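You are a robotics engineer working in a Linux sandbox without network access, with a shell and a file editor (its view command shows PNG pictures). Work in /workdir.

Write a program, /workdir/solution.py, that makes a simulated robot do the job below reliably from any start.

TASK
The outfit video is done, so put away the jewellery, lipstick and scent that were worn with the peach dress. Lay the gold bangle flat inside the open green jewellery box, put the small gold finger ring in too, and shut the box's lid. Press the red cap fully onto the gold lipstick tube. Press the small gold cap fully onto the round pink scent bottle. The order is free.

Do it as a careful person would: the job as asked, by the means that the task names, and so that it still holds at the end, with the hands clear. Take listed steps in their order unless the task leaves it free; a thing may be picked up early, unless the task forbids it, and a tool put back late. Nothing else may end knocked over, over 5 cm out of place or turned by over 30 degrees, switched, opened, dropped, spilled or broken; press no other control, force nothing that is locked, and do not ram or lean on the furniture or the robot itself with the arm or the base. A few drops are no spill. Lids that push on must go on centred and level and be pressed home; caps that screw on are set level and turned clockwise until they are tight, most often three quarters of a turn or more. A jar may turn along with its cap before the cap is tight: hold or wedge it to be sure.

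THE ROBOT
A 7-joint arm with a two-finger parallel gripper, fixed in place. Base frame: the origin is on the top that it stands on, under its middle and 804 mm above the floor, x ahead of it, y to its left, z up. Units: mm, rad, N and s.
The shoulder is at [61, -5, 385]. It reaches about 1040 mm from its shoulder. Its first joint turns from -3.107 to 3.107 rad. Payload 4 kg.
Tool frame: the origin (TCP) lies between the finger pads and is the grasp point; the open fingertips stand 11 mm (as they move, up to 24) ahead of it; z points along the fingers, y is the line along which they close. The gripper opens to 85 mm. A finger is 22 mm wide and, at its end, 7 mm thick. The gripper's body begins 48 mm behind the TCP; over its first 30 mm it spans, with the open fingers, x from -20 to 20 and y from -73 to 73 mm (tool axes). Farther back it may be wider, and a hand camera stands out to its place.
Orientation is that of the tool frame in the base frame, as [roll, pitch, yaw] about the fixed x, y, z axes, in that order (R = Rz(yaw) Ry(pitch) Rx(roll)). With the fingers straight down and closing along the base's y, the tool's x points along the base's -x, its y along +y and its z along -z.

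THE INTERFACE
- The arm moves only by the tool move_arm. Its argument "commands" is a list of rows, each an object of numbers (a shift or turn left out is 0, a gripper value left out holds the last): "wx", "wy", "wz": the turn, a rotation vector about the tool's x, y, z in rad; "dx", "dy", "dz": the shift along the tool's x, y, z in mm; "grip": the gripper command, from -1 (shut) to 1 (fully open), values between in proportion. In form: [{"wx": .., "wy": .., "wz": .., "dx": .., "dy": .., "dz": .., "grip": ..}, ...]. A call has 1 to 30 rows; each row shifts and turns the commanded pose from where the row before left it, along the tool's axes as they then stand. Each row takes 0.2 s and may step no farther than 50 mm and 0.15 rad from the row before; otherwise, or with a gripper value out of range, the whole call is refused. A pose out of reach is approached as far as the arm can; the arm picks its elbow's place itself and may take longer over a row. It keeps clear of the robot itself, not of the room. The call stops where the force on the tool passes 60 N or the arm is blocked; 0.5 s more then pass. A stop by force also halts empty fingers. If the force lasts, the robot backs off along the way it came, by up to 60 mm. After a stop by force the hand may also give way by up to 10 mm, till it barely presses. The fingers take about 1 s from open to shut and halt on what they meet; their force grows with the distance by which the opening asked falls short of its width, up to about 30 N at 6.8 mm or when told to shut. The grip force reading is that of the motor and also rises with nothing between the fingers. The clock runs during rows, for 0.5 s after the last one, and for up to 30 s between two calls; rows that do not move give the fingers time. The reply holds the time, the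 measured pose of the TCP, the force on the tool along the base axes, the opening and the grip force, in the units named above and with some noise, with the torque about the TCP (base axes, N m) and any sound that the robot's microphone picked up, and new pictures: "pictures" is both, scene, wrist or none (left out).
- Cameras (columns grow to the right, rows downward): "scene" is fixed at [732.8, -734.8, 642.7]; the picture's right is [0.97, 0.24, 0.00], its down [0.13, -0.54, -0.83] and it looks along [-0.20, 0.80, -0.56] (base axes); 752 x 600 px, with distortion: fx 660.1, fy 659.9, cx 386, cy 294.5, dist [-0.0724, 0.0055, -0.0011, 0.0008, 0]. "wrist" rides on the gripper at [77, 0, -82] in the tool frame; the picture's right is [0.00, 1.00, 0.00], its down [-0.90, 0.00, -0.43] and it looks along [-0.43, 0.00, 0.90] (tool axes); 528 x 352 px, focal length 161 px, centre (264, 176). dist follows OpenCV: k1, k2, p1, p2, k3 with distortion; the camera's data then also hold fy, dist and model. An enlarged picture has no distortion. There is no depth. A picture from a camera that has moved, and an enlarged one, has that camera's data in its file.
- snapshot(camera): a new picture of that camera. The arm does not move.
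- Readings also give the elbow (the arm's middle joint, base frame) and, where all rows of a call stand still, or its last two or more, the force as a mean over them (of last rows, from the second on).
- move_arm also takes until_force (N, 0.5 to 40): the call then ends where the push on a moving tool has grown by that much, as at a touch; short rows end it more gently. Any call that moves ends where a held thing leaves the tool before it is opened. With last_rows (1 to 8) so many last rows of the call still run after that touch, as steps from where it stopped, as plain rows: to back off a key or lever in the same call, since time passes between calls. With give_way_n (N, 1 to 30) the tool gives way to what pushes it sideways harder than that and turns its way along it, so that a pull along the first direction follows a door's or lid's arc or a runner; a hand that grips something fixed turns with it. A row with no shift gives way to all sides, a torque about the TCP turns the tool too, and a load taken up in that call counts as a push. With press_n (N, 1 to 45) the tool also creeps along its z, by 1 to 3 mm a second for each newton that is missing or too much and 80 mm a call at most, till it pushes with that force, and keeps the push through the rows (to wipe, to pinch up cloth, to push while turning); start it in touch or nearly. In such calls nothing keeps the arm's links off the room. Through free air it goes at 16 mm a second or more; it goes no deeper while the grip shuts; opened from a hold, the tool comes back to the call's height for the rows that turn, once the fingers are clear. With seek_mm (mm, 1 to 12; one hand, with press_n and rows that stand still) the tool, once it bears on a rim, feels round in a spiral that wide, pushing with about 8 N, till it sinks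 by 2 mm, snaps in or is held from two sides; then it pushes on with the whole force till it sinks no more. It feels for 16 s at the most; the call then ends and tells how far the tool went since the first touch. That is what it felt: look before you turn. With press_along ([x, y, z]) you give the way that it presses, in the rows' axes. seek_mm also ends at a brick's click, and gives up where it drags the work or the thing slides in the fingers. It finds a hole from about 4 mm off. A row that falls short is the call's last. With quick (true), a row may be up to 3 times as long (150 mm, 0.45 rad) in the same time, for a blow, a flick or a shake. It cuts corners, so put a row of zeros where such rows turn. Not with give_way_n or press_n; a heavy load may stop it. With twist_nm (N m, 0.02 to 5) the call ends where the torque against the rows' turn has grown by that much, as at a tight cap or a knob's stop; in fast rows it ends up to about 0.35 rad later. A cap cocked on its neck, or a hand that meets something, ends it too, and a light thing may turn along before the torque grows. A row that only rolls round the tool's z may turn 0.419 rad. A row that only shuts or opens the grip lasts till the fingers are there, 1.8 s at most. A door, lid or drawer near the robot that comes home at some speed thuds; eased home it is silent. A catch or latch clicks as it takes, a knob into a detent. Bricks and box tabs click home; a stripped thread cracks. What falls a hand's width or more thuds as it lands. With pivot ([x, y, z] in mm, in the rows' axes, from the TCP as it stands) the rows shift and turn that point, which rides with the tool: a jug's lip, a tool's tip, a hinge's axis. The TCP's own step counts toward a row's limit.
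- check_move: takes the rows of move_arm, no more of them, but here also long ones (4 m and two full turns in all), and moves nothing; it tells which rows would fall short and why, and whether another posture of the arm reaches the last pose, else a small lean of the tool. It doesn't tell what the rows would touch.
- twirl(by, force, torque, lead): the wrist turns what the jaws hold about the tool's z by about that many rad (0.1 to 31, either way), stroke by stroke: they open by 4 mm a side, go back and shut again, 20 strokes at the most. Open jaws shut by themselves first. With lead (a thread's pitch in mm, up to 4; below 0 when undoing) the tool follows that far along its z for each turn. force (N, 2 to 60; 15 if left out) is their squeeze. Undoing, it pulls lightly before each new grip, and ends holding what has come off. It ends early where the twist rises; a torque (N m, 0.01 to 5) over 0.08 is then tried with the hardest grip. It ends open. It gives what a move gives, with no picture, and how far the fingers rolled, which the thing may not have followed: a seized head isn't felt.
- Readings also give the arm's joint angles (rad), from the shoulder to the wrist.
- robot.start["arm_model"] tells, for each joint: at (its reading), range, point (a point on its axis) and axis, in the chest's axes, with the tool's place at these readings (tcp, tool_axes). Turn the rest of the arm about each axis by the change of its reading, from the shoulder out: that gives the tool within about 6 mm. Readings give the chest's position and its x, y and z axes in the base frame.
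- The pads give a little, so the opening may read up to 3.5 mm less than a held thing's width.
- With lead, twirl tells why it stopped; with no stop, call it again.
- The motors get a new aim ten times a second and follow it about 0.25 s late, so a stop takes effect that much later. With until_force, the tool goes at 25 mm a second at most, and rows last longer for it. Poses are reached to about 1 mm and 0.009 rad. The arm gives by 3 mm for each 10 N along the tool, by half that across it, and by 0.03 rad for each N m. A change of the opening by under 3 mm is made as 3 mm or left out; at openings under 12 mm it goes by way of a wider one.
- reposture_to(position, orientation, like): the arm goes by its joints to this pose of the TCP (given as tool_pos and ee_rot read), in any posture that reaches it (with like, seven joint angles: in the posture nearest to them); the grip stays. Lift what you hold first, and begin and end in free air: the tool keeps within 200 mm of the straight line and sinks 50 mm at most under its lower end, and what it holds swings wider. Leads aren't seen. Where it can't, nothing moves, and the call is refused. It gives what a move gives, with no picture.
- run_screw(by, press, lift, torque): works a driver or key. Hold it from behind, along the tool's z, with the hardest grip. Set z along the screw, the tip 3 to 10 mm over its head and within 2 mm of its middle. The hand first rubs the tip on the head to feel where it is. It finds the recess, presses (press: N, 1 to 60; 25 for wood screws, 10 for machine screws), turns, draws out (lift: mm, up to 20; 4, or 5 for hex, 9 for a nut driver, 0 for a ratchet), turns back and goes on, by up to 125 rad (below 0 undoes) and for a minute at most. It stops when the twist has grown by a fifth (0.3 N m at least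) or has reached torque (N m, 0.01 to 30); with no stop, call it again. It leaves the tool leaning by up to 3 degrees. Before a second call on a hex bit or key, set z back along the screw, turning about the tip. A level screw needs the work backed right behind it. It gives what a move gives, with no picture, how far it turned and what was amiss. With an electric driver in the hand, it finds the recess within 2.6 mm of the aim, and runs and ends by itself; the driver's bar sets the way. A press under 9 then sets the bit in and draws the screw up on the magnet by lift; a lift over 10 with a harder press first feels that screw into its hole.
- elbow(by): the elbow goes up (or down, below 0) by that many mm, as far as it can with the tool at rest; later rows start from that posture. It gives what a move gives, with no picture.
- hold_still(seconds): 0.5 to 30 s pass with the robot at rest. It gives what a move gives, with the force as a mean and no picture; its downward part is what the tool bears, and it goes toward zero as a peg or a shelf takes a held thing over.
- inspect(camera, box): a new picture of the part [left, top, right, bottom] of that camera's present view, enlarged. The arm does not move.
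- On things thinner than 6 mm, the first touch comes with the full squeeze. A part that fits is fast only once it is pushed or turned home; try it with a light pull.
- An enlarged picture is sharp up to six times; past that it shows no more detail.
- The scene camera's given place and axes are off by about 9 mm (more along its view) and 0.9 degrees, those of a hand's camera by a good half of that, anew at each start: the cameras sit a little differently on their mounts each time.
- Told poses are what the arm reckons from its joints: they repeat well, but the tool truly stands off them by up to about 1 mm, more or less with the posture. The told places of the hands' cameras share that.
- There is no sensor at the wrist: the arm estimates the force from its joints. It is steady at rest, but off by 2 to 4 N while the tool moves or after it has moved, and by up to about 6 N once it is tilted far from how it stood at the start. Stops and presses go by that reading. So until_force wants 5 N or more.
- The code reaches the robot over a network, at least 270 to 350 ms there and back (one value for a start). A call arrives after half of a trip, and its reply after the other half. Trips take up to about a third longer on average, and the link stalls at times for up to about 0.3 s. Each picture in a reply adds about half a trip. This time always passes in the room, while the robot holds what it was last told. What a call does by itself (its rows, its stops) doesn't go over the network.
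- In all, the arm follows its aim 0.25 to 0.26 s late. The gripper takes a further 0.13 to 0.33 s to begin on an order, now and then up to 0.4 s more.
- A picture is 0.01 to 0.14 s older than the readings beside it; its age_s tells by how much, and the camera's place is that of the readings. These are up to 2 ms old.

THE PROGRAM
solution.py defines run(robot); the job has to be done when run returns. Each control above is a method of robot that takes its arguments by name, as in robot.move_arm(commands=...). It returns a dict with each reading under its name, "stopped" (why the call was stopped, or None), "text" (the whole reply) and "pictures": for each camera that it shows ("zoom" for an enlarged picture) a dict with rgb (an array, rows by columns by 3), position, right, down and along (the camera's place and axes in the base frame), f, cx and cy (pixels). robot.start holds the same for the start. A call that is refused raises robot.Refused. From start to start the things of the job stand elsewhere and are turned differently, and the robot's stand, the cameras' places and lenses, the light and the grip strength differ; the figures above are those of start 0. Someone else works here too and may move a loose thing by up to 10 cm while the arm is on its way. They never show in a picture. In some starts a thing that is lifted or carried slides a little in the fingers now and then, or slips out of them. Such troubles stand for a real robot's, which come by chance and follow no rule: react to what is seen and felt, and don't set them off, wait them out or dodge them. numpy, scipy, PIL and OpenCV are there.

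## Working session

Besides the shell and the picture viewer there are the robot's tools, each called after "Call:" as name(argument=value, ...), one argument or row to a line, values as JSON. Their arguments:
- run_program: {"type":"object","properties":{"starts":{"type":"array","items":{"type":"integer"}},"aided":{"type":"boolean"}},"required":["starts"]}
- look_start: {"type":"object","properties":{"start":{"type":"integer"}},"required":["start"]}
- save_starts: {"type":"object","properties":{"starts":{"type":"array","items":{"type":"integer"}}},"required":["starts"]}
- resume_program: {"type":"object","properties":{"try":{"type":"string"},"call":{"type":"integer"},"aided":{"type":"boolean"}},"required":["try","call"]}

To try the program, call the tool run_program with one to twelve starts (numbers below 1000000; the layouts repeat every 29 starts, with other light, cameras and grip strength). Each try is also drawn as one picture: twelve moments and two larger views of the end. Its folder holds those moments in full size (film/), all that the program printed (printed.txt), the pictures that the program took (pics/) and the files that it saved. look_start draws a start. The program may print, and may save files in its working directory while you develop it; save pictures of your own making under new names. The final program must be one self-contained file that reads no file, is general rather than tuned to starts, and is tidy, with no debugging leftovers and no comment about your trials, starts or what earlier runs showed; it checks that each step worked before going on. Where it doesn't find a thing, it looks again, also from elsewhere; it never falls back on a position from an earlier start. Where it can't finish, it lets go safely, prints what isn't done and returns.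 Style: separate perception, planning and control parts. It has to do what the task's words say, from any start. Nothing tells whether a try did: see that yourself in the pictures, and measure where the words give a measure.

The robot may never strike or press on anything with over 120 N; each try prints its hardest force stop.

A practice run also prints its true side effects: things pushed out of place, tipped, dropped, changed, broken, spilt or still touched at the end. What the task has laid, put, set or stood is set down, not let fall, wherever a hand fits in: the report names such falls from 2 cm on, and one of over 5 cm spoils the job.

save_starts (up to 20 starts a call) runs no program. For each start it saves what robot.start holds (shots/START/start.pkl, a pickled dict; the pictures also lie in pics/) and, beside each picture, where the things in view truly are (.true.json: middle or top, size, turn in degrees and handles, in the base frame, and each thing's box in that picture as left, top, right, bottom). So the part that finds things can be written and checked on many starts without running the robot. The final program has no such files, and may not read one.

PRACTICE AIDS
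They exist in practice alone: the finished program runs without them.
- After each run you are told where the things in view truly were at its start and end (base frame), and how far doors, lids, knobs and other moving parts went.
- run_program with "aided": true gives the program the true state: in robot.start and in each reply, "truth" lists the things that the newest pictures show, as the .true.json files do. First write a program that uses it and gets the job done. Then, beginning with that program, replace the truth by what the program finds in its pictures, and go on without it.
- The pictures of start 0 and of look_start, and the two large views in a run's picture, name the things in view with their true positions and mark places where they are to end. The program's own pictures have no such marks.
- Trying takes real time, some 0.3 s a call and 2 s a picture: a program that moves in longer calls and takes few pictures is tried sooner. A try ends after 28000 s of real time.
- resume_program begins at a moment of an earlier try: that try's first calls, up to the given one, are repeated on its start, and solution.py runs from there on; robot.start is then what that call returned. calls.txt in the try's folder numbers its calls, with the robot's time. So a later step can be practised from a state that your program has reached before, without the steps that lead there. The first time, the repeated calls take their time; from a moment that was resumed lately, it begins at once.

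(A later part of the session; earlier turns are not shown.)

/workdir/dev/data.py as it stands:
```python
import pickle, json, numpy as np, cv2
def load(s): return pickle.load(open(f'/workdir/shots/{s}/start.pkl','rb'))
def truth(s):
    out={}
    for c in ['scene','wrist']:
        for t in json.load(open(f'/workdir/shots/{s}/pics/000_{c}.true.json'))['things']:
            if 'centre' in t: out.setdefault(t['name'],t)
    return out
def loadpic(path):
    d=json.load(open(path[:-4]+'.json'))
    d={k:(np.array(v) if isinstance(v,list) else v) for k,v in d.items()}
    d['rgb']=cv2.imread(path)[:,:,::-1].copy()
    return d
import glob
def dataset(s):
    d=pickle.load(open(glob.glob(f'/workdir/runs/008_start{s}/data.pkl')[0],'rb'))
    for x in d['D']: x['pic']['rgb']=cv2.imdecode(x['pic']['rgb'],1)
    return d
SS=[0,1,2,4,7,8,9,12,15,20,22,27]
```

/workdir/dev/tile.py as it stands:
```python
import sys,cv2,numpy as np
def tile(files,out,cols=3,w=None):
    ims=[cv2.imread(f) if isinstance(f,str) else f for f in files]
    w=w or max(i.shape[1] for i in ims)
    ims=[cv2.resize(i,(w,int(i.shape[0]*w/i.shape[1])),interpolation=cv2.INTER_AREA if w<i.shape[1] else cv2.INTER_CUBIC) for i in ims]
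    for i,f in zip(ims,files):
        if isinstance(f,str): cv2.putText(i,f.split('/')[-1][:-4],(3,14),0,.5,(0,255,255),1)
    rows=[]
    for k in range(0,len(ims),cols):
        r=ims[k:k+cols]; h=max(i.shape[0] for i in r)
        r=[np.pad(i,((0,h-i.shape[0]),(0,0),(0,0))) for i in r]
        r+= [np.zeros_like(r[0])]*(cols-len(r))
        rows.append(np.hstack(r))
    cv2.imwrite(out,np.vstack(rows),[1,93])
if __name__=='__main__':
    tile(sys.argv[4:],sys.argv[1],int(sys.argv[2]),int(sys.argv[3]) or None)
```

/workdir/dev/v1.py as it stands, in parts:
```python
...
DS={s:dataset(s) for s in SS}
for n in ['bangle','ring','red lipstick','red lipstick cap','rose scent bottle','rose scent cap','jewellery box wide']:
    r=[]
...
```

View /workdir/dev/t.jpg

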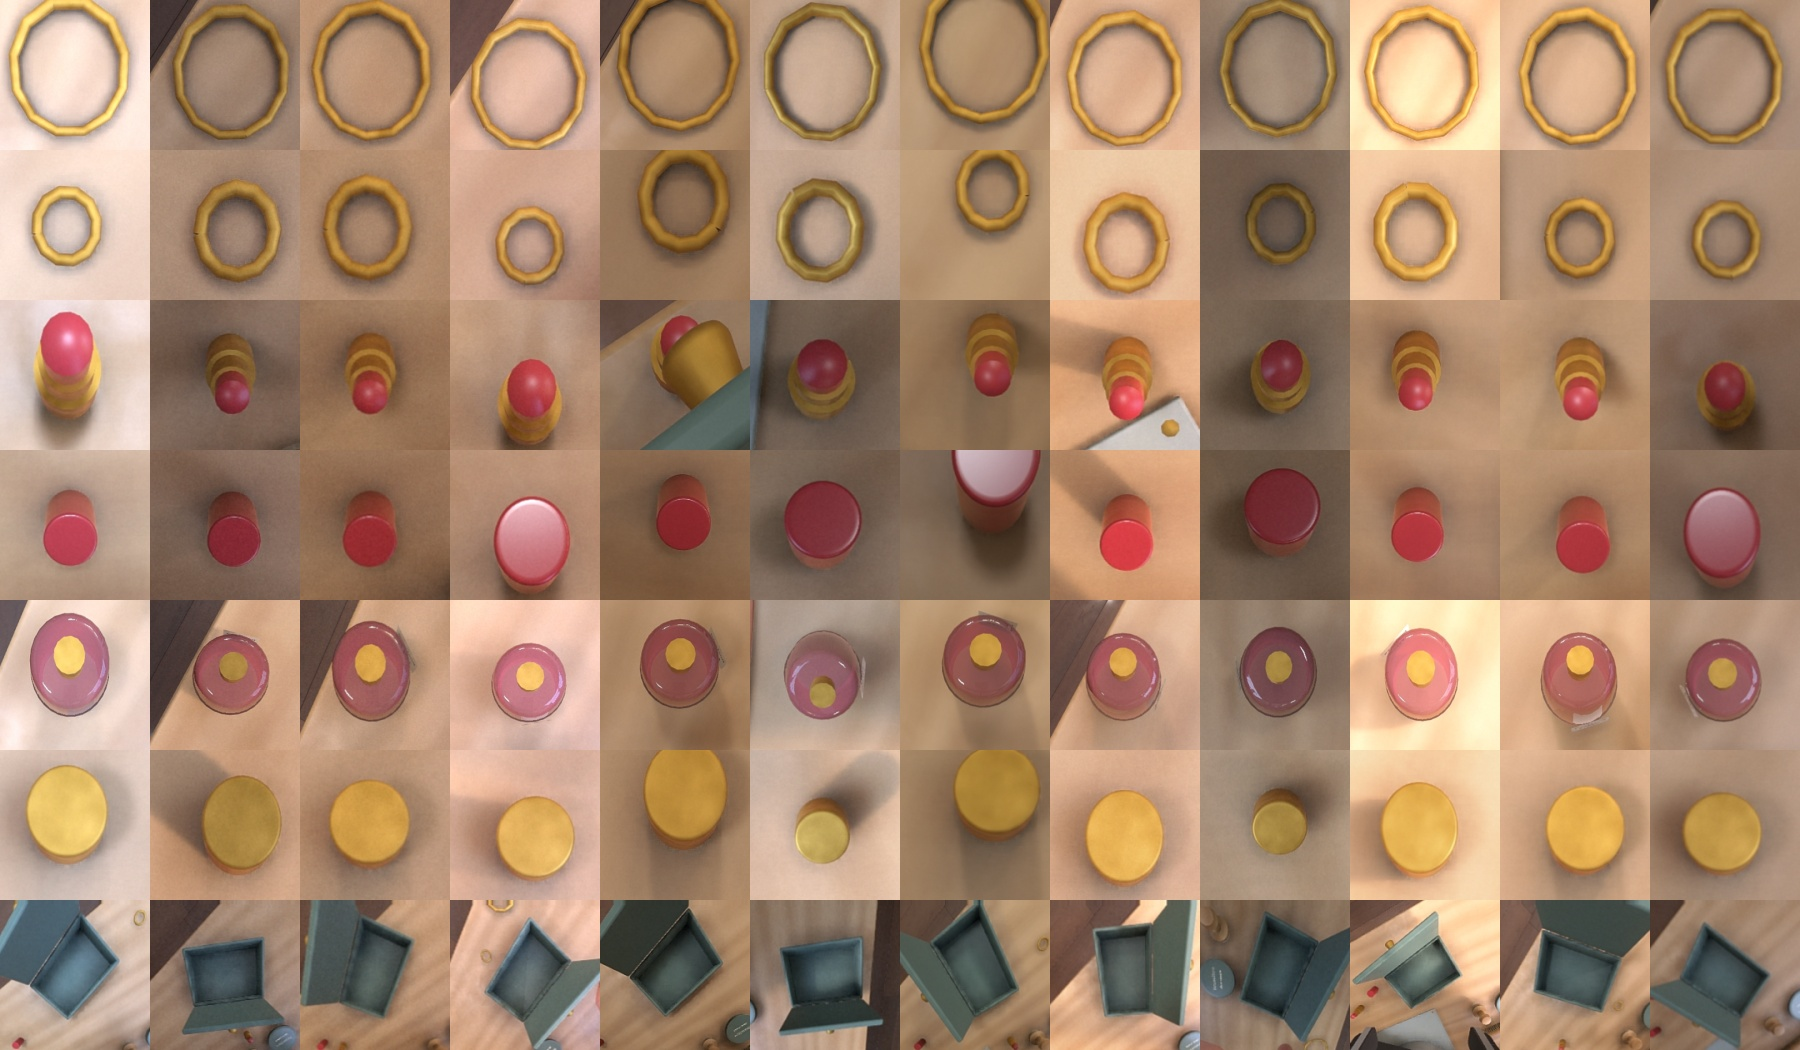

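```bash
mkdir -p /workdir/src; cd /workdir; cat > src/a_head.py <<'E'
"""Put the bangle and the ring into the jewellery box, shut it, and cap the lipstick and the scent.

Parts: shapes and geometry, perception, planning, control, and the job that ties them together.
Units are mm, rad and N; places are in the base frame unless a name says otherwise.
"""
import itertools
from dataclasses import dataclass, replace
from functools import cached_property, lru_cache

import cv2
import numpy as np
from scipy.optimize import least_squares
from scipy.spatial.transform import Rotation

UP = np.array([0.0, 0.0, 1.0])


class Setback(Exception):
    """A step did not work out; the job looks again and retries."""


E
cat > src/b_shapes.py <<'E'
# ======================================================================================
# Geometry and the shapes of the things
# ======================================================================================

def turn(vector):
    return Rotation.from_rotvec(vector).as_matrix()


def angle_between(a, b):
    """The size of the turn from one orientation to another."""
    return Rotation.from_matrix(a.T @ b).magnitude()


def wrap(angle):
    return (angle + np.pi) % (2 * np.pi) - np.pi


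def bearing(angle):
    return np.array([np.cos(angle), np.sin(angle), 0.0])


def flat_distance(a, b):
    return float(np.hypot(a[0] - b[0], a[1] - b[1]))


@dataclass(frozen=True)
class Pose:
    """A place and an orientation, whose columns are the axes."""
    p: np.ndarray
    R: np.ndarray

    def apply(self, points):
        return np.asarray(points) @ self.R.T + self.p

    def local(self, points):
        return (np.asarray(points) - self.p) @ self.R

    def shifted(self, by):
        return Pose(self.p + by, self.R)

    def inverse(self):
        return Pose(-self.R.T @ self.p, self.R.T)

    def __matmul__(self, other):
        return Pose(self.apply(other.p), self.R @ other.R)


def lathe(*profile):
    """Points of a round solid about z, from its (radius, height) pairs."""
    circle = np.array([bearing(a) for a in np.linspace(0, 2 * np.pi, 40, endpoint=False)])
    return np.vstack([circle * radius + UP * height for radius, height in profile])


def block(low, high, bevel=0.0):
    """Corner points of a block with bevelled edges."""
    corners = np.array(list(itertools.product(*zip(low, high))), float)
    inward = np.sign(corners.mean(0) - corners) * bevel
    return np.vstack([corners + inward * (1 - axis) for axis in np.eye(3)])


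def hoop(radius, wire, pieces=16):
    """Convex pieces of a hoop that lies on z = 0."""
    around = np.linspace(0, 2 * np.pi, 12, endpoint=False)
    cuts = [np.outer(radius + wire * np.cos(around), bearing(a)) + np.outer(wire + wire * np.sin(around), UP)
            for a in np.linspace(0, 2 * np.pi, pieces + 1)]
    return [np.vstack(pair) for pair in zip(cuts, cuts[1:])]


BOX_HALF = np.array([55.0, 80.0])
BOX_INNER_HALF = np.array([46.0, 70.0])
BOX_HEIGHT = 50.0
BOX_FLOOR = 6.0
HINGE = np.array([55.0, 0.0, 51.0])
LID_THICKNESS = 7.0
LID_OPEN = np.radians(100)
KNOB = np.array([-35.0, 0.0, HINGE[2] + LID_THICKNESS])
KNOB_HEIGHT = 17.0
KNOB_RADIUS = 7.0

BANGLE, RING, BOX = "bangle", "ring", "jewellery box"
LIPSTICK, RED_CAP, BOTTLE, GOLD_CAP = "lipstick", "red cap", "scent bottle", "gold cap"

# Each thing as convex, coloured parts; its origin is the middle of its foot.
SHAPES = {
    BOX: [("green", block([*-BOX_HALF, 0], [*BOX_HALF, BOX_HEIGHT], 1.5)),
          ("green", block([*-BOX_HALF, HINGE[2]], [*BOX_HALF, KNOB[2]], 1.5)),
          ("gold", lathe((5, 0), (KNOB_RADIUS, KNOB_HEIGHT - 3), (5, KNOB_HEIGHT)) + KNOB)],
    BOTTLE: [("pink", lathe((20, 4), (22, 10), (21, 44), (16, 55))),
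             ("gold", lathe((7.7, 57), (7.7, 69)))],
    LIPSTICK: [("gold", lathe((9.5, 0), (9.5, 29))),
               ("gold", lathe((7.8, 29), (7.8, 47))),
               ("red", lathe((5.7, 47), (5.7, 58), (0.5, 63)))],
    RED_CAP: [("red", lathe((9.5, 0), (9.5, 39.5), (9.0, 40)))],
    BANGLE: [("gold", piece) for piece in hoop(34.0, 3.2)],
    GOLD_CAP: [("gold", lathe((10.5, 0), (10.5, 21.5), (10.0, 22)))],
    RING: [("gold", piece) for piece in hoop(10.2, 2.0, 12)],
}


@dataclass(frozen=True)
class Thing:
    """A thing of the job at a pose. `lid` is the opening angle of the box."""
    name: str
    pose: Pose
    lid: float = LID_OPEN

    @property
    def height(self):
        return max(points[:, 2].max() for _, points in SHAPES[self.name])

    @property
    def radius(self):
        return max(np.hypot(points[:, 0], points[:, 1]).max() for _, points in SHAPES[self.name])

    @property
    def axis(self):
        return self.pose.R[:, 2]

    @property
    def middle(self):
        return self.pose.apply(UP * self.height / 2)

    @property
    def lid_pose(self):
        """Takes points of the shut lid to where they are now."""
        swing = turn([0, self.lid, 0])
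        return self.pose @ Pose(HINGE - swing @ HINGE, swing)

    def parts(self):
        frames = [self.pose] * len(SHAPES[self.name])
        if self.name == BOX:
            frames[1:] = [self.lid_pose] * 2
        return [(colour, frame.apply(points)) for frame, (colour, points) in zip(frames, SHAPES[self.name])]

    def points(self):
        return np.vstack([points for _, points in self.parts()])

    def nudged(self, by):
        """The thing shifted by[:3], turned about its middle by[3:6], and its lid swung by[6]."""
        swing = turn(by[3:6])
        pose = Pose(self.middle + by[:3] + swing @ (self.pose.p - self.middle), swing @ self.pose.R)
        return Thing(self.name, pose, self.lid + by[6])

    def shifted(self, by):
        return replace(self, pose=self.pose.shifted(by))


E
cat > src/c_vision.py <<'E'
# ======================================================================================
# Perception
# ======================================================================================

# How far a colour's tint has to drop across an outline for that to count as an edge.
EDGE_CONTRAST = {"gold": 0.13, "red": 0.2, "pink": 0.2, "green": 0.12}


class View:
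    """A picture without distortion, and the camera that took it."""

    def __init__(self, rgb, pose, f, centre):
        self.rgb, self.pose, self.f, self.centre = rgb, pose, f, np.asarray(centre, float)

    @classmethod
    def of(cls, picture):
        rgb, f, cx, cy = picture["rgb"], picture["f"], picture["cx"], picture["cy"]
        if "dist" in picture:
            lens = np.array([[f, 0, cx], [0, picture.get("fy", f), cy], [0, 0, 1]])
            ideal = np.array([[f, 0, cx], [0, f, cy], [0, 0, 1]])
            rgb = cv2.undistort(rgb, lens, np.asarray(picture["dist"], float), None, ideal)
        axes = Rotation.from_matrix(np.column_stack([picture["right"], picture["down"], picture["along"]]))
        return cls(rgb, Pose(np.asarray(picture["position"], float), axes.as_matrix()), f, (cx - 0.5, cy - 0.5))

    @property
    def size(self):
        return np.array(self.rgb.shape[1::-1])

    def project(self, points, pose=None):
        local = (pose or self.pose).local(points)
        return self.centre + self.f * local[..., :2] / np.maximum(local[..., 2:], 1e-3)

    def depth(self, point):
        return self.pose.local(point)[2]

    def contains(self, pixels, margin=0):
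        return np.all((pixels >= margin) & (pixels <= self.size - 1 - margin), axis=-1)

    def at_height(self, pixel, z):
        """Where the ray of a pixel comes down to a height; None if it does not."""
        ray = self.pose.R @ np.append((np.asarray(pixel) - self.centre) / self.f, 1)
        if ray[2] > -0.1 or z > self.pose.p[2]:
            return None
        return self.pose.p + ray * (z - self.pose.p[2]) / ray[2]

    @cached_property
    def tints(self):
        """For each colour a map that grows with likeness to it, whatever the brightness."""
        light = np.log(cv2.GaussianBlur(self.rgb.astype(np.float32), (0, 0), 0.7) + 12)
        warm, yellow = light[..., 0] - light[..., 1], light[..., 1] - light[..., 2]
        return {"gold": yellow, "red": warm, "pink": warm - yellow, "green": -warm}

    @cached_property
    def colours(self):
        """For each colour a map from 0 to 1 of how surely a pixel has it."""
        def ramp(values, low, high):
            return np.clip((values - low) / (high - low), 0, 1)

        def around(values):
            small = cv2.resize(values, None, fx=1 / 8, fy=1 / 8, interpolation=cv2.INTER_AREA)
            small = cv2.medianBlur(np.clip(small * 100 + 100, 0, 255).astype(np.uint8), 25)
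            return (cv2.resize(small, tuple(self.size)).astype(np.float32) - 100) / 100

        warm, yellow, pink = self.tints["red"], self.tints["gold"], self.tints["pink"]
        return {"gold": ramp(yellow - around(yellow), 0.08, 0.26) * ramp(yellow, 0.25, 0.45) * ramp(-pink, -0.05, 0.15),
                "red": ramp(warm, 0.55, 0.8) * ramp(pink, 0.3, 0.6),
                "pink": ramp(pink, 0.25, 0.45) * ramp(-yellow, -0.2, -0.05) * ramp(warm, 0.2, 0.35),
                "green": ramp(-warm, -0.04, 0.08)}


def paint(view, thing, corner, size):
    """Masks, by colour, of the visible parts of a thing in a window of the view."""
    parts = sorted(thing.parts(), key=lambda part: -np.linalg.norm(part[1].mean(0) - view.pose.p))
    masks = {colour: np.zeros(size[::-1], np.uint8) for colour, _ in parts}
    for colour, points in parts:
        hull = cv2.convexHull(np.round((view.project(points) - corner) * 16).astype(np.int32))
        for name, mask in masks.items():
            cv2.fillConvexPoly(mask, hull, 255 * (name == colour), cv2.LINE_8, 4)
    return {colour: mask > 0 for colour, mask in masks.items()}


def stencil(view, thing):
    """Weights, by colour, that sum a colour inside a thing's outline less that around it; and their corner."""
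    pixels = view.project(thing.points())
    extent = np.ptp(pixels, axis=0)
    if extent.max() < 6 or extent.max() > view.size.max():
        return None, None
    rim = int(np.clip(0.12 * extent.min(), 2, 12))
    corner = np.floor(pixels.min(0)).astype(int) - rim - 1
    masks = paint(view, thing, corner, tuple(np.ceil(extent).astype(int) + 2 * rim + 3))
    whole = np.any(list(masks.values()), axis=0)
    near = cv2.distanceTransform((~whole).astype(np.uint8), cv2.DIST_L2, 3)
    band = (near > 1) & (near <= rim + 1)
    shares = {colour: np.sqrt(mask.sum()) for colour, mask in masks.items() if mask.any()}
    weights = {colour: (masks[colour] / masks[colour].sum() - band / band.sum()) * share / sum(shares.values())
               for colour, share in shares.items()}
    return {colour: weight.astype(np.float32) for colour, weight in weights.items()}, corner


def window(image, corner, size):
    """A part of an image, with zeros where it lies outside."""
    shift = np.float32([[1, 0, -corner[0]], [0, 1, -corner[1]]])
    return cv2.warpAffine(image, shift, (int(size[0]), int(size[1])), flags=cv2.INTER_NEAREST)


def match(view, colours, thing, reach):
    """Slide a thing level by up to `reach` pixels to where it fits the colours best: (score, thing)."""
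    weights, corner = stencil(view, thing)
    if weights is None:
        return 0.0, thing
    size = np.array(next(iter(weights.values())).shape[::-1]) + 2 * reach
    scores = sum(cv2.matchTemplate(window(colours[colour], corner - reach, size), weight, cv2.TM_CCORR)
                 for colour, weight in weights.items())
    _, score, _, best = cv2.minMaxLoc(scores)
    middle = view.at_height(view.project(thing.middle) + best - reach, thing.middle[2])
    return (0.0, thing) if middle is None else (score, thing.shifted(middle - thing.middle))


def detect(view, colours, guesses, allowed, keep=3):
    """The best places, as (score, thing), for a thing that stands in one of the guessed attitudes."""
    cell = 32
    main = colours[SHAPES[guesses[0].name][0][0]]
    mass = cv2.boxFilter(main, -1, (2 * cell, 2 * cell), normalize=False)
    found = []
    for pixel in itertools.product(*(range(cell, side + cell, 2 * cell) for side in view.size)):
        pixel = np.minimum(pixel, view.size - 1)
        if mass[pixel[1], pixel[0]] < 10:
            continue
        for guess in guesses:
            middle = view.at_height(pixel, guess.middle[2])
            if middle is not None and allowed(middle, 2 * cell * view.depth(middle) / view.f):
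                score, thing = match(view, colours, guess.shifted(middle - guess.middle), cell + 4)
                if score > 0.15:
                    found.append((score, thing))
    found = [match(view, colours, thing, 8) for _, thing in sorted(found, key=lambda hit: -hit[0])[:8 * keep]]
    best = []
    for score, thing in sorted(found, key=lambda hit: -hit[0]):
        if allowed(thing.middle, 0) and all(flat_distance(thing.middle, other.middle) > thing.radius for _, other in best):
            best.append((score, thing))
    return best[:keep]


@dataclass
class Outline:
    """Points on the predicted outline of a thing, and the edges that the picture shows near them."""
    ends: np.ndarray      # pairs of indices into the thing's points
    along: np.ndarray     # how far each outline point lies from the first to the second
    normals: np.ndarray
    edges: np.ndarray
    seen: np.ndarray      # whether an edge was found

    def misfit(self, pixels):
        points = pixels[self.ends[:, 0]] * (1 - self.along[:, None]) + pixels[self.ends[:, 1]] * self.along[:, None]
        return np.sum((points - self.edges) * self.normals, axis=1)


def find_edges(tint, points, normals, reach, contrast):
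    """Along each normal, where the tint drops most clearly near the point: (offsets, found)."""
    offsets = np.arange(-reach - 3, reach + 3.01, 0.5)
    grid = (points[:, None] + offsets[None, :, None] * normals[:, None]).astype(np.float32)
    profile = cv2.remap(tint, grid[..., 0], grid[..., 1], cv2.INTER_LINEAR, borderMode=cv2.BORDER_REPLICATE)
    drop = profile[:, :-10] - profile[:, 10:]
    slope = profile[:, 3:-7] - profile[:, 7:-3]
    offsets = offsets[5:-5]
    merit = np.minimum(slope, 2 * contrast) + 0.3 * slope
    merit *= (1 - 0.5 * (offsets / (reach + 1)) ** 2) * (drop > contrast)
    peaks = (slope[:, 1:-1] >= slope[:, :-2]) & (slope[:, 1:-1] > slope[:, 2:])
    merit = merit[:, 1:-1] * peaks
    rows, best = np.arange(len(points)), merit.argmax(1) + 1
    before, at, after = (slope[rows, best + k] for k in (-1, 0, 1))
    shift = (before - after) / np.minimum(before - 2 * at + after, -1e-6) / 2
    return offsets[best] + 0.5 * np.clip(shift, -1, 1), merit.max(1) > 0.4 * contrast


def trace(view, camera, thing, reach, colours, screens):
    """The Outline of a thing's parts of the given colours, left out where the `screens` hide it."""
    parts = thing.parts()
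    starts = np.cumsum([0] + [len(points) for _, points in parts])
    parts += [(None, points) for screen in screens for _, points in screen.parts()
              if camera.local(points)[:, 2].min() > 5]
    pixels = [view.project(points, camera) for _, points in parts]
    ranges = [np.linalg.norm(points.mean(0) - camera.p) for _, points in parts]
    hulls = [cv2.convexHull(p.astype(np.float32), returnPoints=False)[:, 0] for p in pixels]
    sides = []
    for p, hull in zip(pixels, hulls):
        step = p[np.roll(hull, -1)] - p[hull]
        length = np.maximum(np.linalg.norm(step, axis=1), 1e-9)
        sides.append((p[hull], step, length, step[:, ::-1] * [1, -1] / length[:, None]))
    pieces = []
    for k, (colour, _) in enumerate(parts):
        if colour not in colours:
            continue
        first, step, length, normal = sides[k]
        total = np.append(0, np.cumsum(length))
        marks = np.arange(1.0, total[-1], max(2.5, total[-1] / 300))
        side = np.searchsorted(total, marks) - 1
        along = (marks - total[side]) / length[side]
        points = first[side] + step[side] * along[:, None]
        shown = view.contains(points, 3)
        for j, (other, _) in enumerate(parts):
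            if j != k and (other == colour or ranges[j] < ranges[k]):
                beyond = points + 1.5 * normal[side]
                shown &= np.max(beyond @ sides[j][3].T - np.sum(sides[j][0] * sides[j][3], axis=1), axis=1) > 0.3
        if shown.any():
            side, along, points = side[shown], along[shown], points[shown]
            offsets, seen = find_edges(view.tints[colour], points, normal[side], reach, EDGE_CONTRAST[colour])
            ends = np.column_stack([hulls[k][side], np.roll(hulls[k], -1)[side]]) + starts[k]
            pieces.append((ends, along, normal[side], points + offsets[:, None] * normal[side], seen))
    return Outline(*map(np.concatenate, zip(*pieces))) if pieces else None


@dataclass
class Fit:
    thing: Thing
    mount: np.ndarray     # correction of the camera's place and axes, in its own frame
    support: list         # for each view, the share of the outline that lies on an edge


def remounted(camera, mount):
    return camera @ Pose(mount[:3], turn(mount[3:]))


def fit(views, thing, freedom, slack, colours=tuple(EDGE_CONTRAST), screens=(), mount_freedom=(0,) * 6, within=0.6):
    """Move a thing until its outline lies on the edges of the views.

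    `freedom` is how far it may be off in each value of Thing.nudged (0 holds that value), `slack` how far
    its outline may be off at first, and `mount_freedom` how far the camera's mount may be off.
    """
    spread = np.array([*freedom, *mount_freedom], float)
    free = spread > 0
    scales = [view.f / max(view.depth(thing.middle), 20) for view in views]

    def unpack(values):
        full = np.zeros(len(spread))
        full[free] = values * spread[free]
        return thing.nudged(full[:7]), full[7:]

    def misfits(values, outlines):
        moved, mount = unpack(values)
        points = moved.points()
        return [outline.misfit(view.project(points, remounted(view.pose, mount))) if outline else np.zeros(0)
                for view, outline in zip(views, outlines)]

    values = np.zeros(free.sum())
    for reach in np.geomspace(max(slack, 0.5), 0.4, 6).tolist() + [0.4]:
        moved, mount = unpack(values)
        reaches = [max(2.5, reach * scale) for scale in scales]
        outlines = [trace(view, remounted(view.pose, mount), moved, pixels, colours, screens)
                    for view, pixels in zip(views, reaches)]
        if not any(outline and outline.seen.any() for outline in outlines):
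            return Fit(thing, np.zeros(6), [0.0] * len(views))
        seen = np.concatenate([outline.seen for outline in outlines if outline])
        widths = np.concatenate([np.full(len(outline.seen), pixels / 3)
                                 for outline, pixels in zip(outlines, reaches) if outline])[seen]
        for _ in range(3):
            errors = np.concatenate(misfits(values, outlines))[seen] / widths
            slopes = np.column_stack([(np.concatenate(misfits(values + 1e-3 * unit, outlines))[seen] / widths - errors)
                                      / 1e-3 for unit in np.eye(len(values))])
            weights = 0.2 / (1 + errors ** 2)
            normal = slopes.T @ (slopes * weights[:, None]) + np.eye(len(values))
            values = values - np.linalg.solve(normal, slopes.T @ (weights * errors) + values)
    support = [float(np.mean(outline.seen & (np.abs(errors) < max(1.5, within * scale)))) if outline else 0.0
               for outline, errors, scale in zip(outlines, misfits(values, outlines), scales)]
    return Fit(*unpack(values), support)


E
cat > dev/lib.py <<'E'
import sys,glob; sys.path.insert(0,'/workdir/dev')
exec(''.join(open(f).read() for f in sorted(glob.glob('/workdir/src/[a-z]_*.py'))))
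from data import *
TN={BANGLE:'bangle',RING:'ring',BOX:'jewellery box',LIPSTICK:'red lipstick',RED_CAP:'red lipstick cap',BOTTLE:'rose scent bottle',GOLD_CAP:'rose scent cap'}
def true_thing(T,n,z0):
    t=T[TN[n]]; return Thing(n,Pose(np.array([*t['centre'][:2],z0],float),turn([0,0,np.radians(t['yaw']) if n==BOX else 0])))
def overlay(view,things,cam=None,zoom=1):
    im=cv2.resize(view.rgb,None,fx=zoom,fy=zoom,interpolation=cv2.INTER_CUBIC)
    for t in things:
        o=trace(view,cam or view.pose,t,2.5,tuple(EDGE_CONTRAST),())
        if not o: continue
        px=view.project(t.points(),cam); pts=px[o.ends[:,0]]*(1-o.along[:,None])+px[o.ends[:,1]]*o.along[:,None]
        for p,s in zip(pts,o.seen): cv2.circle(im,tuple(np.round(((p+.5)*zoom-.5)*16).astype(int)),8,(0,255,0) if s else (0,0,255),-1,cv2.LINE_AA,4)
    return im[:,:,::-1].copy()
E
cat > dev/cal1.py <<'E'
from lib import *
import time
out={}
for s in SS:
    d=dataset(s); X=[x for x in d['D'] if x['tag'].startswith('cal ')]
    n={v:k for k,v in TN.items()}[X[0]['tag'][4:]]
    V=[View.of(x['pic']) for x in X]; th=true_thing(d['T'],n,d['z0'])
    t0=time.time()
    # per view fits first
    loc=[]
    for v in V:
        sc,t=match(v,v.colours,th,60); f=fit([v],t,[5,5,0,0,0,0,0],3); loc.append(f)
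    def res(x):
        return np.concatenate([(v.project(th.middle+x[:3],remounted(v.pose,x[3:]))-v.project(f.thing.middle))/v.f*v.depth(th.middle)/0.2 for v,f in zip(V,loc)]+[x[3:]/np.array([4,4,4,.008,.008,.008])])
    r=least_squares(res,np.zeros(9),x_scale=[1]*6+[.002]*3); out[s]=r.x[3:]
    e=r.fun[:-6].reshape(-1,2)*0.2
    print(s,n,'sup',np.round([f.support[0] for f in loc],1).min(),'dpos',r.x[:3].round(2),'mount',r.x[3:6].round(2),np.degrees(r.x[6:]).round(2),'res',np.linalg.norm(e,axis=1).round(1),'%.1fs'%(time.time()-t0))
pickle.dump(out,open('dev/mounts.pkl','wb'))
E
python3 dev/cal1.py
```

```text
0 ring sup 0.9 dpos [-0.04 -0.12  0.19] mount [1.63 1.78 2.22] [ 0.6  -0.04  0.56] res [0.2 0.1 0.1 0.1 0.2 0.2 0.2 0.  0.2 0.1 0.1] 0.5s
1 ring sup 1.0 dpos [ 0.28  1.11 -0.1 ] mount [-5.76  1.15 -3.21] [0.46 0.5  0.05] res [0.3 0.1 0.2 0.4 0.2 0.5 0.3 0.1 0.1 0.6 0.2] 0.4s
2 ring sup 1.0 dpos [ 0.31 -0.1   0.02] mount [ 2.01 -0.45 -0.46] [ 0.12 -0.14  0.2 ] res [0.1 0.2 0.1 0.1 0.2 0.1 0.1 0.1 0.1 0.2 0.1] 0.4s
4 ring sup 1.0 dpos [-0.73 -0.63 -0.06] mount [-2.63 -2.84 -6.53] [0.05 0.23 0.07] res [0.1 0.1 0.  0.1 0.  0.1 0.1 0.1 0.1 0.1 0.2] 0.4s
7 bangle sup 0.2 dpos [-1.9  -0.07  1.51] mount [-4.63  3.45  2.97] [-0.26  0.03  0.6 ] res [0.6 0.5 0.4 0.5 0.4 0.5 0.2 0.5 0.5 0.4 0.7] 0.6s
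8 bangle sup 0.2 dpos [-1.19 -0.06  0.62] mount [-1.15  0.26 -1.79] [0.33 0.3  0.14] res [1.1 1.3 0.8 0.7 0.7 1.2 1.2 0.5 0.5 1.5 0.6] 0.6s
9 ring sup 0.5 dpos [-0.13  0.18  0.04] mount [-1.69  3.65 13.93] [-0.14 -0.69 -0.39] res [0.2 0.5 0.3 0.3 0.2 0.2 0.5 0.4 0.3 0.1 0.2] 0.4s
12 ring sup 1.0 dpos [-0.38 -0.52  0.24] mount [ 2.27 -1.99 -5.22] [-0.04 -0.61 -0.36] res [0.1 0.2 0.1 0.1 0.1 0.1 0.  0.1 0.2 0.1 0.2] 0.4s
15 ring sup 0.0 dpos [ 0.13 -0.93 -0.16] mount [-2.25  7.59 -1.73] [ 0.72 -0.52  2.57] res [1.8 2.5 1.9 0.9 0.4 0.8 3.3 8.9 3.4 3.1 4.2] 0.4s
20 bangle sup 0.2 dpos [-0.52 -0.62  0.9 ] mount [ 0.56  4.32 -5.9 ] [-0.13  0.48  0.09] res [1.  0.7 0.8 0.4 1.4 0.9 0.8 0.7 0.4 0.2 0.4] 0.7s
22 ring sup 1.0 dpos [-0.59  0.17  0.96] mount [-2.58 -1.86 -3.43] [0.04 0.12 0.1 ] res [0.2 0.1 0.1 0.1 0.1 0.1 0.2 0.2 0.2 0.1 0.1] 0.4s
27 ring sup 0.9 dpos [ 1.   -1.53 -0.52] mount [ 2.33 -2.37 -2.88] [ 0.39 -0.19 -0.37] res [0.  0.1 0.2 0.2 0.1 0.2 0.2 0.1 0.1 0.2 0.1] 0.4s
```

```bash
cd /workdir; cat > dev/dims.py <<'E'
from lib import *
from tile import tile
M=pickle.load(open('dev/mounts.pkl','rb'))
good=[0,1,2,4,9,12,22,27]
DS={s:dataset(s) for s in good}
def mk(n,q):
    if n==BANGLE: return [("gold",p) for p in hoop(q[0],q[1])]
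    if n==RING: return [("gold",p) for p in hoop(q[0],q[1],12)]
    if n==RED_CAP: return [("red",lathe((q[0],0),(q[0],q[1]-.5),(q[0]-.5,q[1])))]
    if n==GOLD_CAP: return [("gold",lathe((q[0],0),(q[0],q[1]-.5),(q[0]-.5,q[1])))]
    if n==LIPSTICK: return [("gold",lathe((q[0],0),(q[0],q[1]))),("gold",lathe((q[2],q[1]),(q[2],q[3]))),("red",lathe((q[4],q[3]),(q[4],q[5]),(.5,q[6])))]
    if n==BOTTLE: return [("pink",lathe((q[3],4),(q[4],10),(q[5],44),(q[6],q[7]))),("gold",lathe((q[0],q[1]),(q[0],q[2])))]
    if n==BOX: return [("green", block([-q[0],-q[1],0],[q[0],q[1],q[2]],1.5)),("green",block([-q[3],-q[4],q[5]],[q[6],q[4],q[7]],1.5)),("gold",lathe((q[8],0),(q[9],q[10]-3),(q[9]-2,q[10]))+[q[11],0,q[7]])]
Q={BANGLE:[35,3],RING:[10.2,2],RED_CAP:[9.5,40],GOLD_CAP:[10.5,22],LIPSTICK:[9.5,29,7.8,47,5.7,58,63],BOTTLE:[7.7,57,69,20,22,21,16,55],BOX:[55,80,50,55,80,51,55,58,5,7,17,-35]}
ims=[]
for n in Q:
    q=np.array(Q[n],float); obs=[]
    for s in good:
        d=DS[s]; th=true_thing(d['T'],n,d['z0'])
        for x in d['D']:
            if x['tag'] in (TN[n],'scene','cal '+TN[n]) or (n==BOX and x['tag'].endswith('wide')):
                v=View.of(x['pic'])
                if x['cam']=='wrist' or x['tag']!='scene': v.pose=remounted(v.pose,M[s])
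                if v.depth(th.middle)>60 and v.contains(v.project(th.points())).mean()>.9:
                    sc,t=match(v,v.colours,th,45 if x['tag']=='scene' else 10)
                    if sc>0.3: obs.append([v,t if n!=BOX or x['tag']=='scene' else th,x['tag']])
    for f,p in [('005_start0','022'),('005_start0','010'),('005_start0','121'),('005_start0','084'),('004_start0','010'),('004_start0','006'),('006_start7','001'),('006_start7','049')]:
        d=dataset(7) if '7' in f[4:] else DS[0]; th=true_thing(d['T'],n,d['z0']); v=View.of(loadpic(f'runs/{f}/pics/{p}_zoom.png'))
        if n in(LIPSTICK,BOX) and v.contains(v.project(th.points())).mean()>.9 and (n,p)not in[(LIPSTICK,'022')]:
            sc,t=match(v,v.colours,th,80)
            if sc>.3: obs.append([v,t,'x'])
    for it in range(5):
        SHAPES[n]=mk(n,q); O=[]
        for o in obs:
            f=fit([o[0]],o[1],[4,4,3 if n==BOX and o[2]in('scene','x') else 0,0,0,0.05*(n==BOX),0],3 if it<2 else 1); o[1]=f.thing
            ol=trace(o[0],o[0].pose,f.thing,max(2.5,(2.5 if it<2 else 1)*o[0].f/o[0].depth(f.thing.middle)),tuple(EDGE_CONTRAST),()); O.append((ol,f.support[0]))
        def res(qq):
            SHAPES[n]=mk(n,qq); R=[]
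            for o,(ol,su) in zip(obs,O):
                if ol is None: continue
                e=ol.misfit(o[0].project(o[1].points()))[ol.seen]; N=ol.normals[ol.seen]; w=W[id(o)]
                if len(e)>5: R.append(e-N@np.linalg.lstsq(N*w[:,None],e*w,rcond=None)[0])
            return np.concatenate(R+[(qq-Q[n])*0.5])
        W={id(o):1/(1+ol.misfit(o[0].project(o[1].points()))[ol.seen]**2) for o,(ol,su) in zip(obs,O) if ol}
        q=least_squares(res,q,loss='cauchy',f_scale=0.7,max_nfev=8).x
    SHAPES[n]=mk(n,q)
    print(n,len(obs),q.round(2),'support',np.percentile([s for _,s in O],[5,25,50,75]).round(2))
    sel=[o for o in obs if o[2]=='x'][:2]+[o for o in obs if o[2]=='scene'][:1]+[o for o in obs if o[2]not in('x','scene')][::5]
    for v,t,_ in sel[:4]:
        im=overlay(v,[t],zoom=2); px=v.project(t.points())*2; c=(px.min(0)+px.max(0))/2; h=int(np.ptp(px,axis=0).max()*1.2)
        ims.append(cv2.resize(cv2.getRectSubPix(im,(h,h),tuple(c)),(230,230),interpolation=cv2.INTER_AREA))
tile(ims,'dev/t.jpg',8)
E
time python3 dev/dims.py
```

```text
bangle 23 [32.58  2.79] support [0.8  0.82 0.83 0.93]
ring 110 [10.47  1.88] support [0.97 0.99 0.99 1.  ]
red cap 15 [ 9.61 39.19] support [0.76 0.88 0.97 0.99]
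gold cap 27 [10.51 20.43] support [0.91 0.98 1.   1.  ]
lipstick 27 [ 9.32 27.88  7.51 44.75  5.79 57.79 61.56] support [0.76 0.86 0.92 0.95]
scent bottle 25 [ 7.09 55.09 66.37 23.46 20.94 20.9  19.54 51.64] support [0.68 0.78 0.82 0.93]
jewellery box 42 [ 53.56  79.08  49.77  61.61  78.87  51.09  53.56  59.95   4.49   7.06
  14.23 -39.83] support [0.4  0.63 0.77 0.84]
real	0m37.052s
user	0m40.227s
sys	0m0.824s
```

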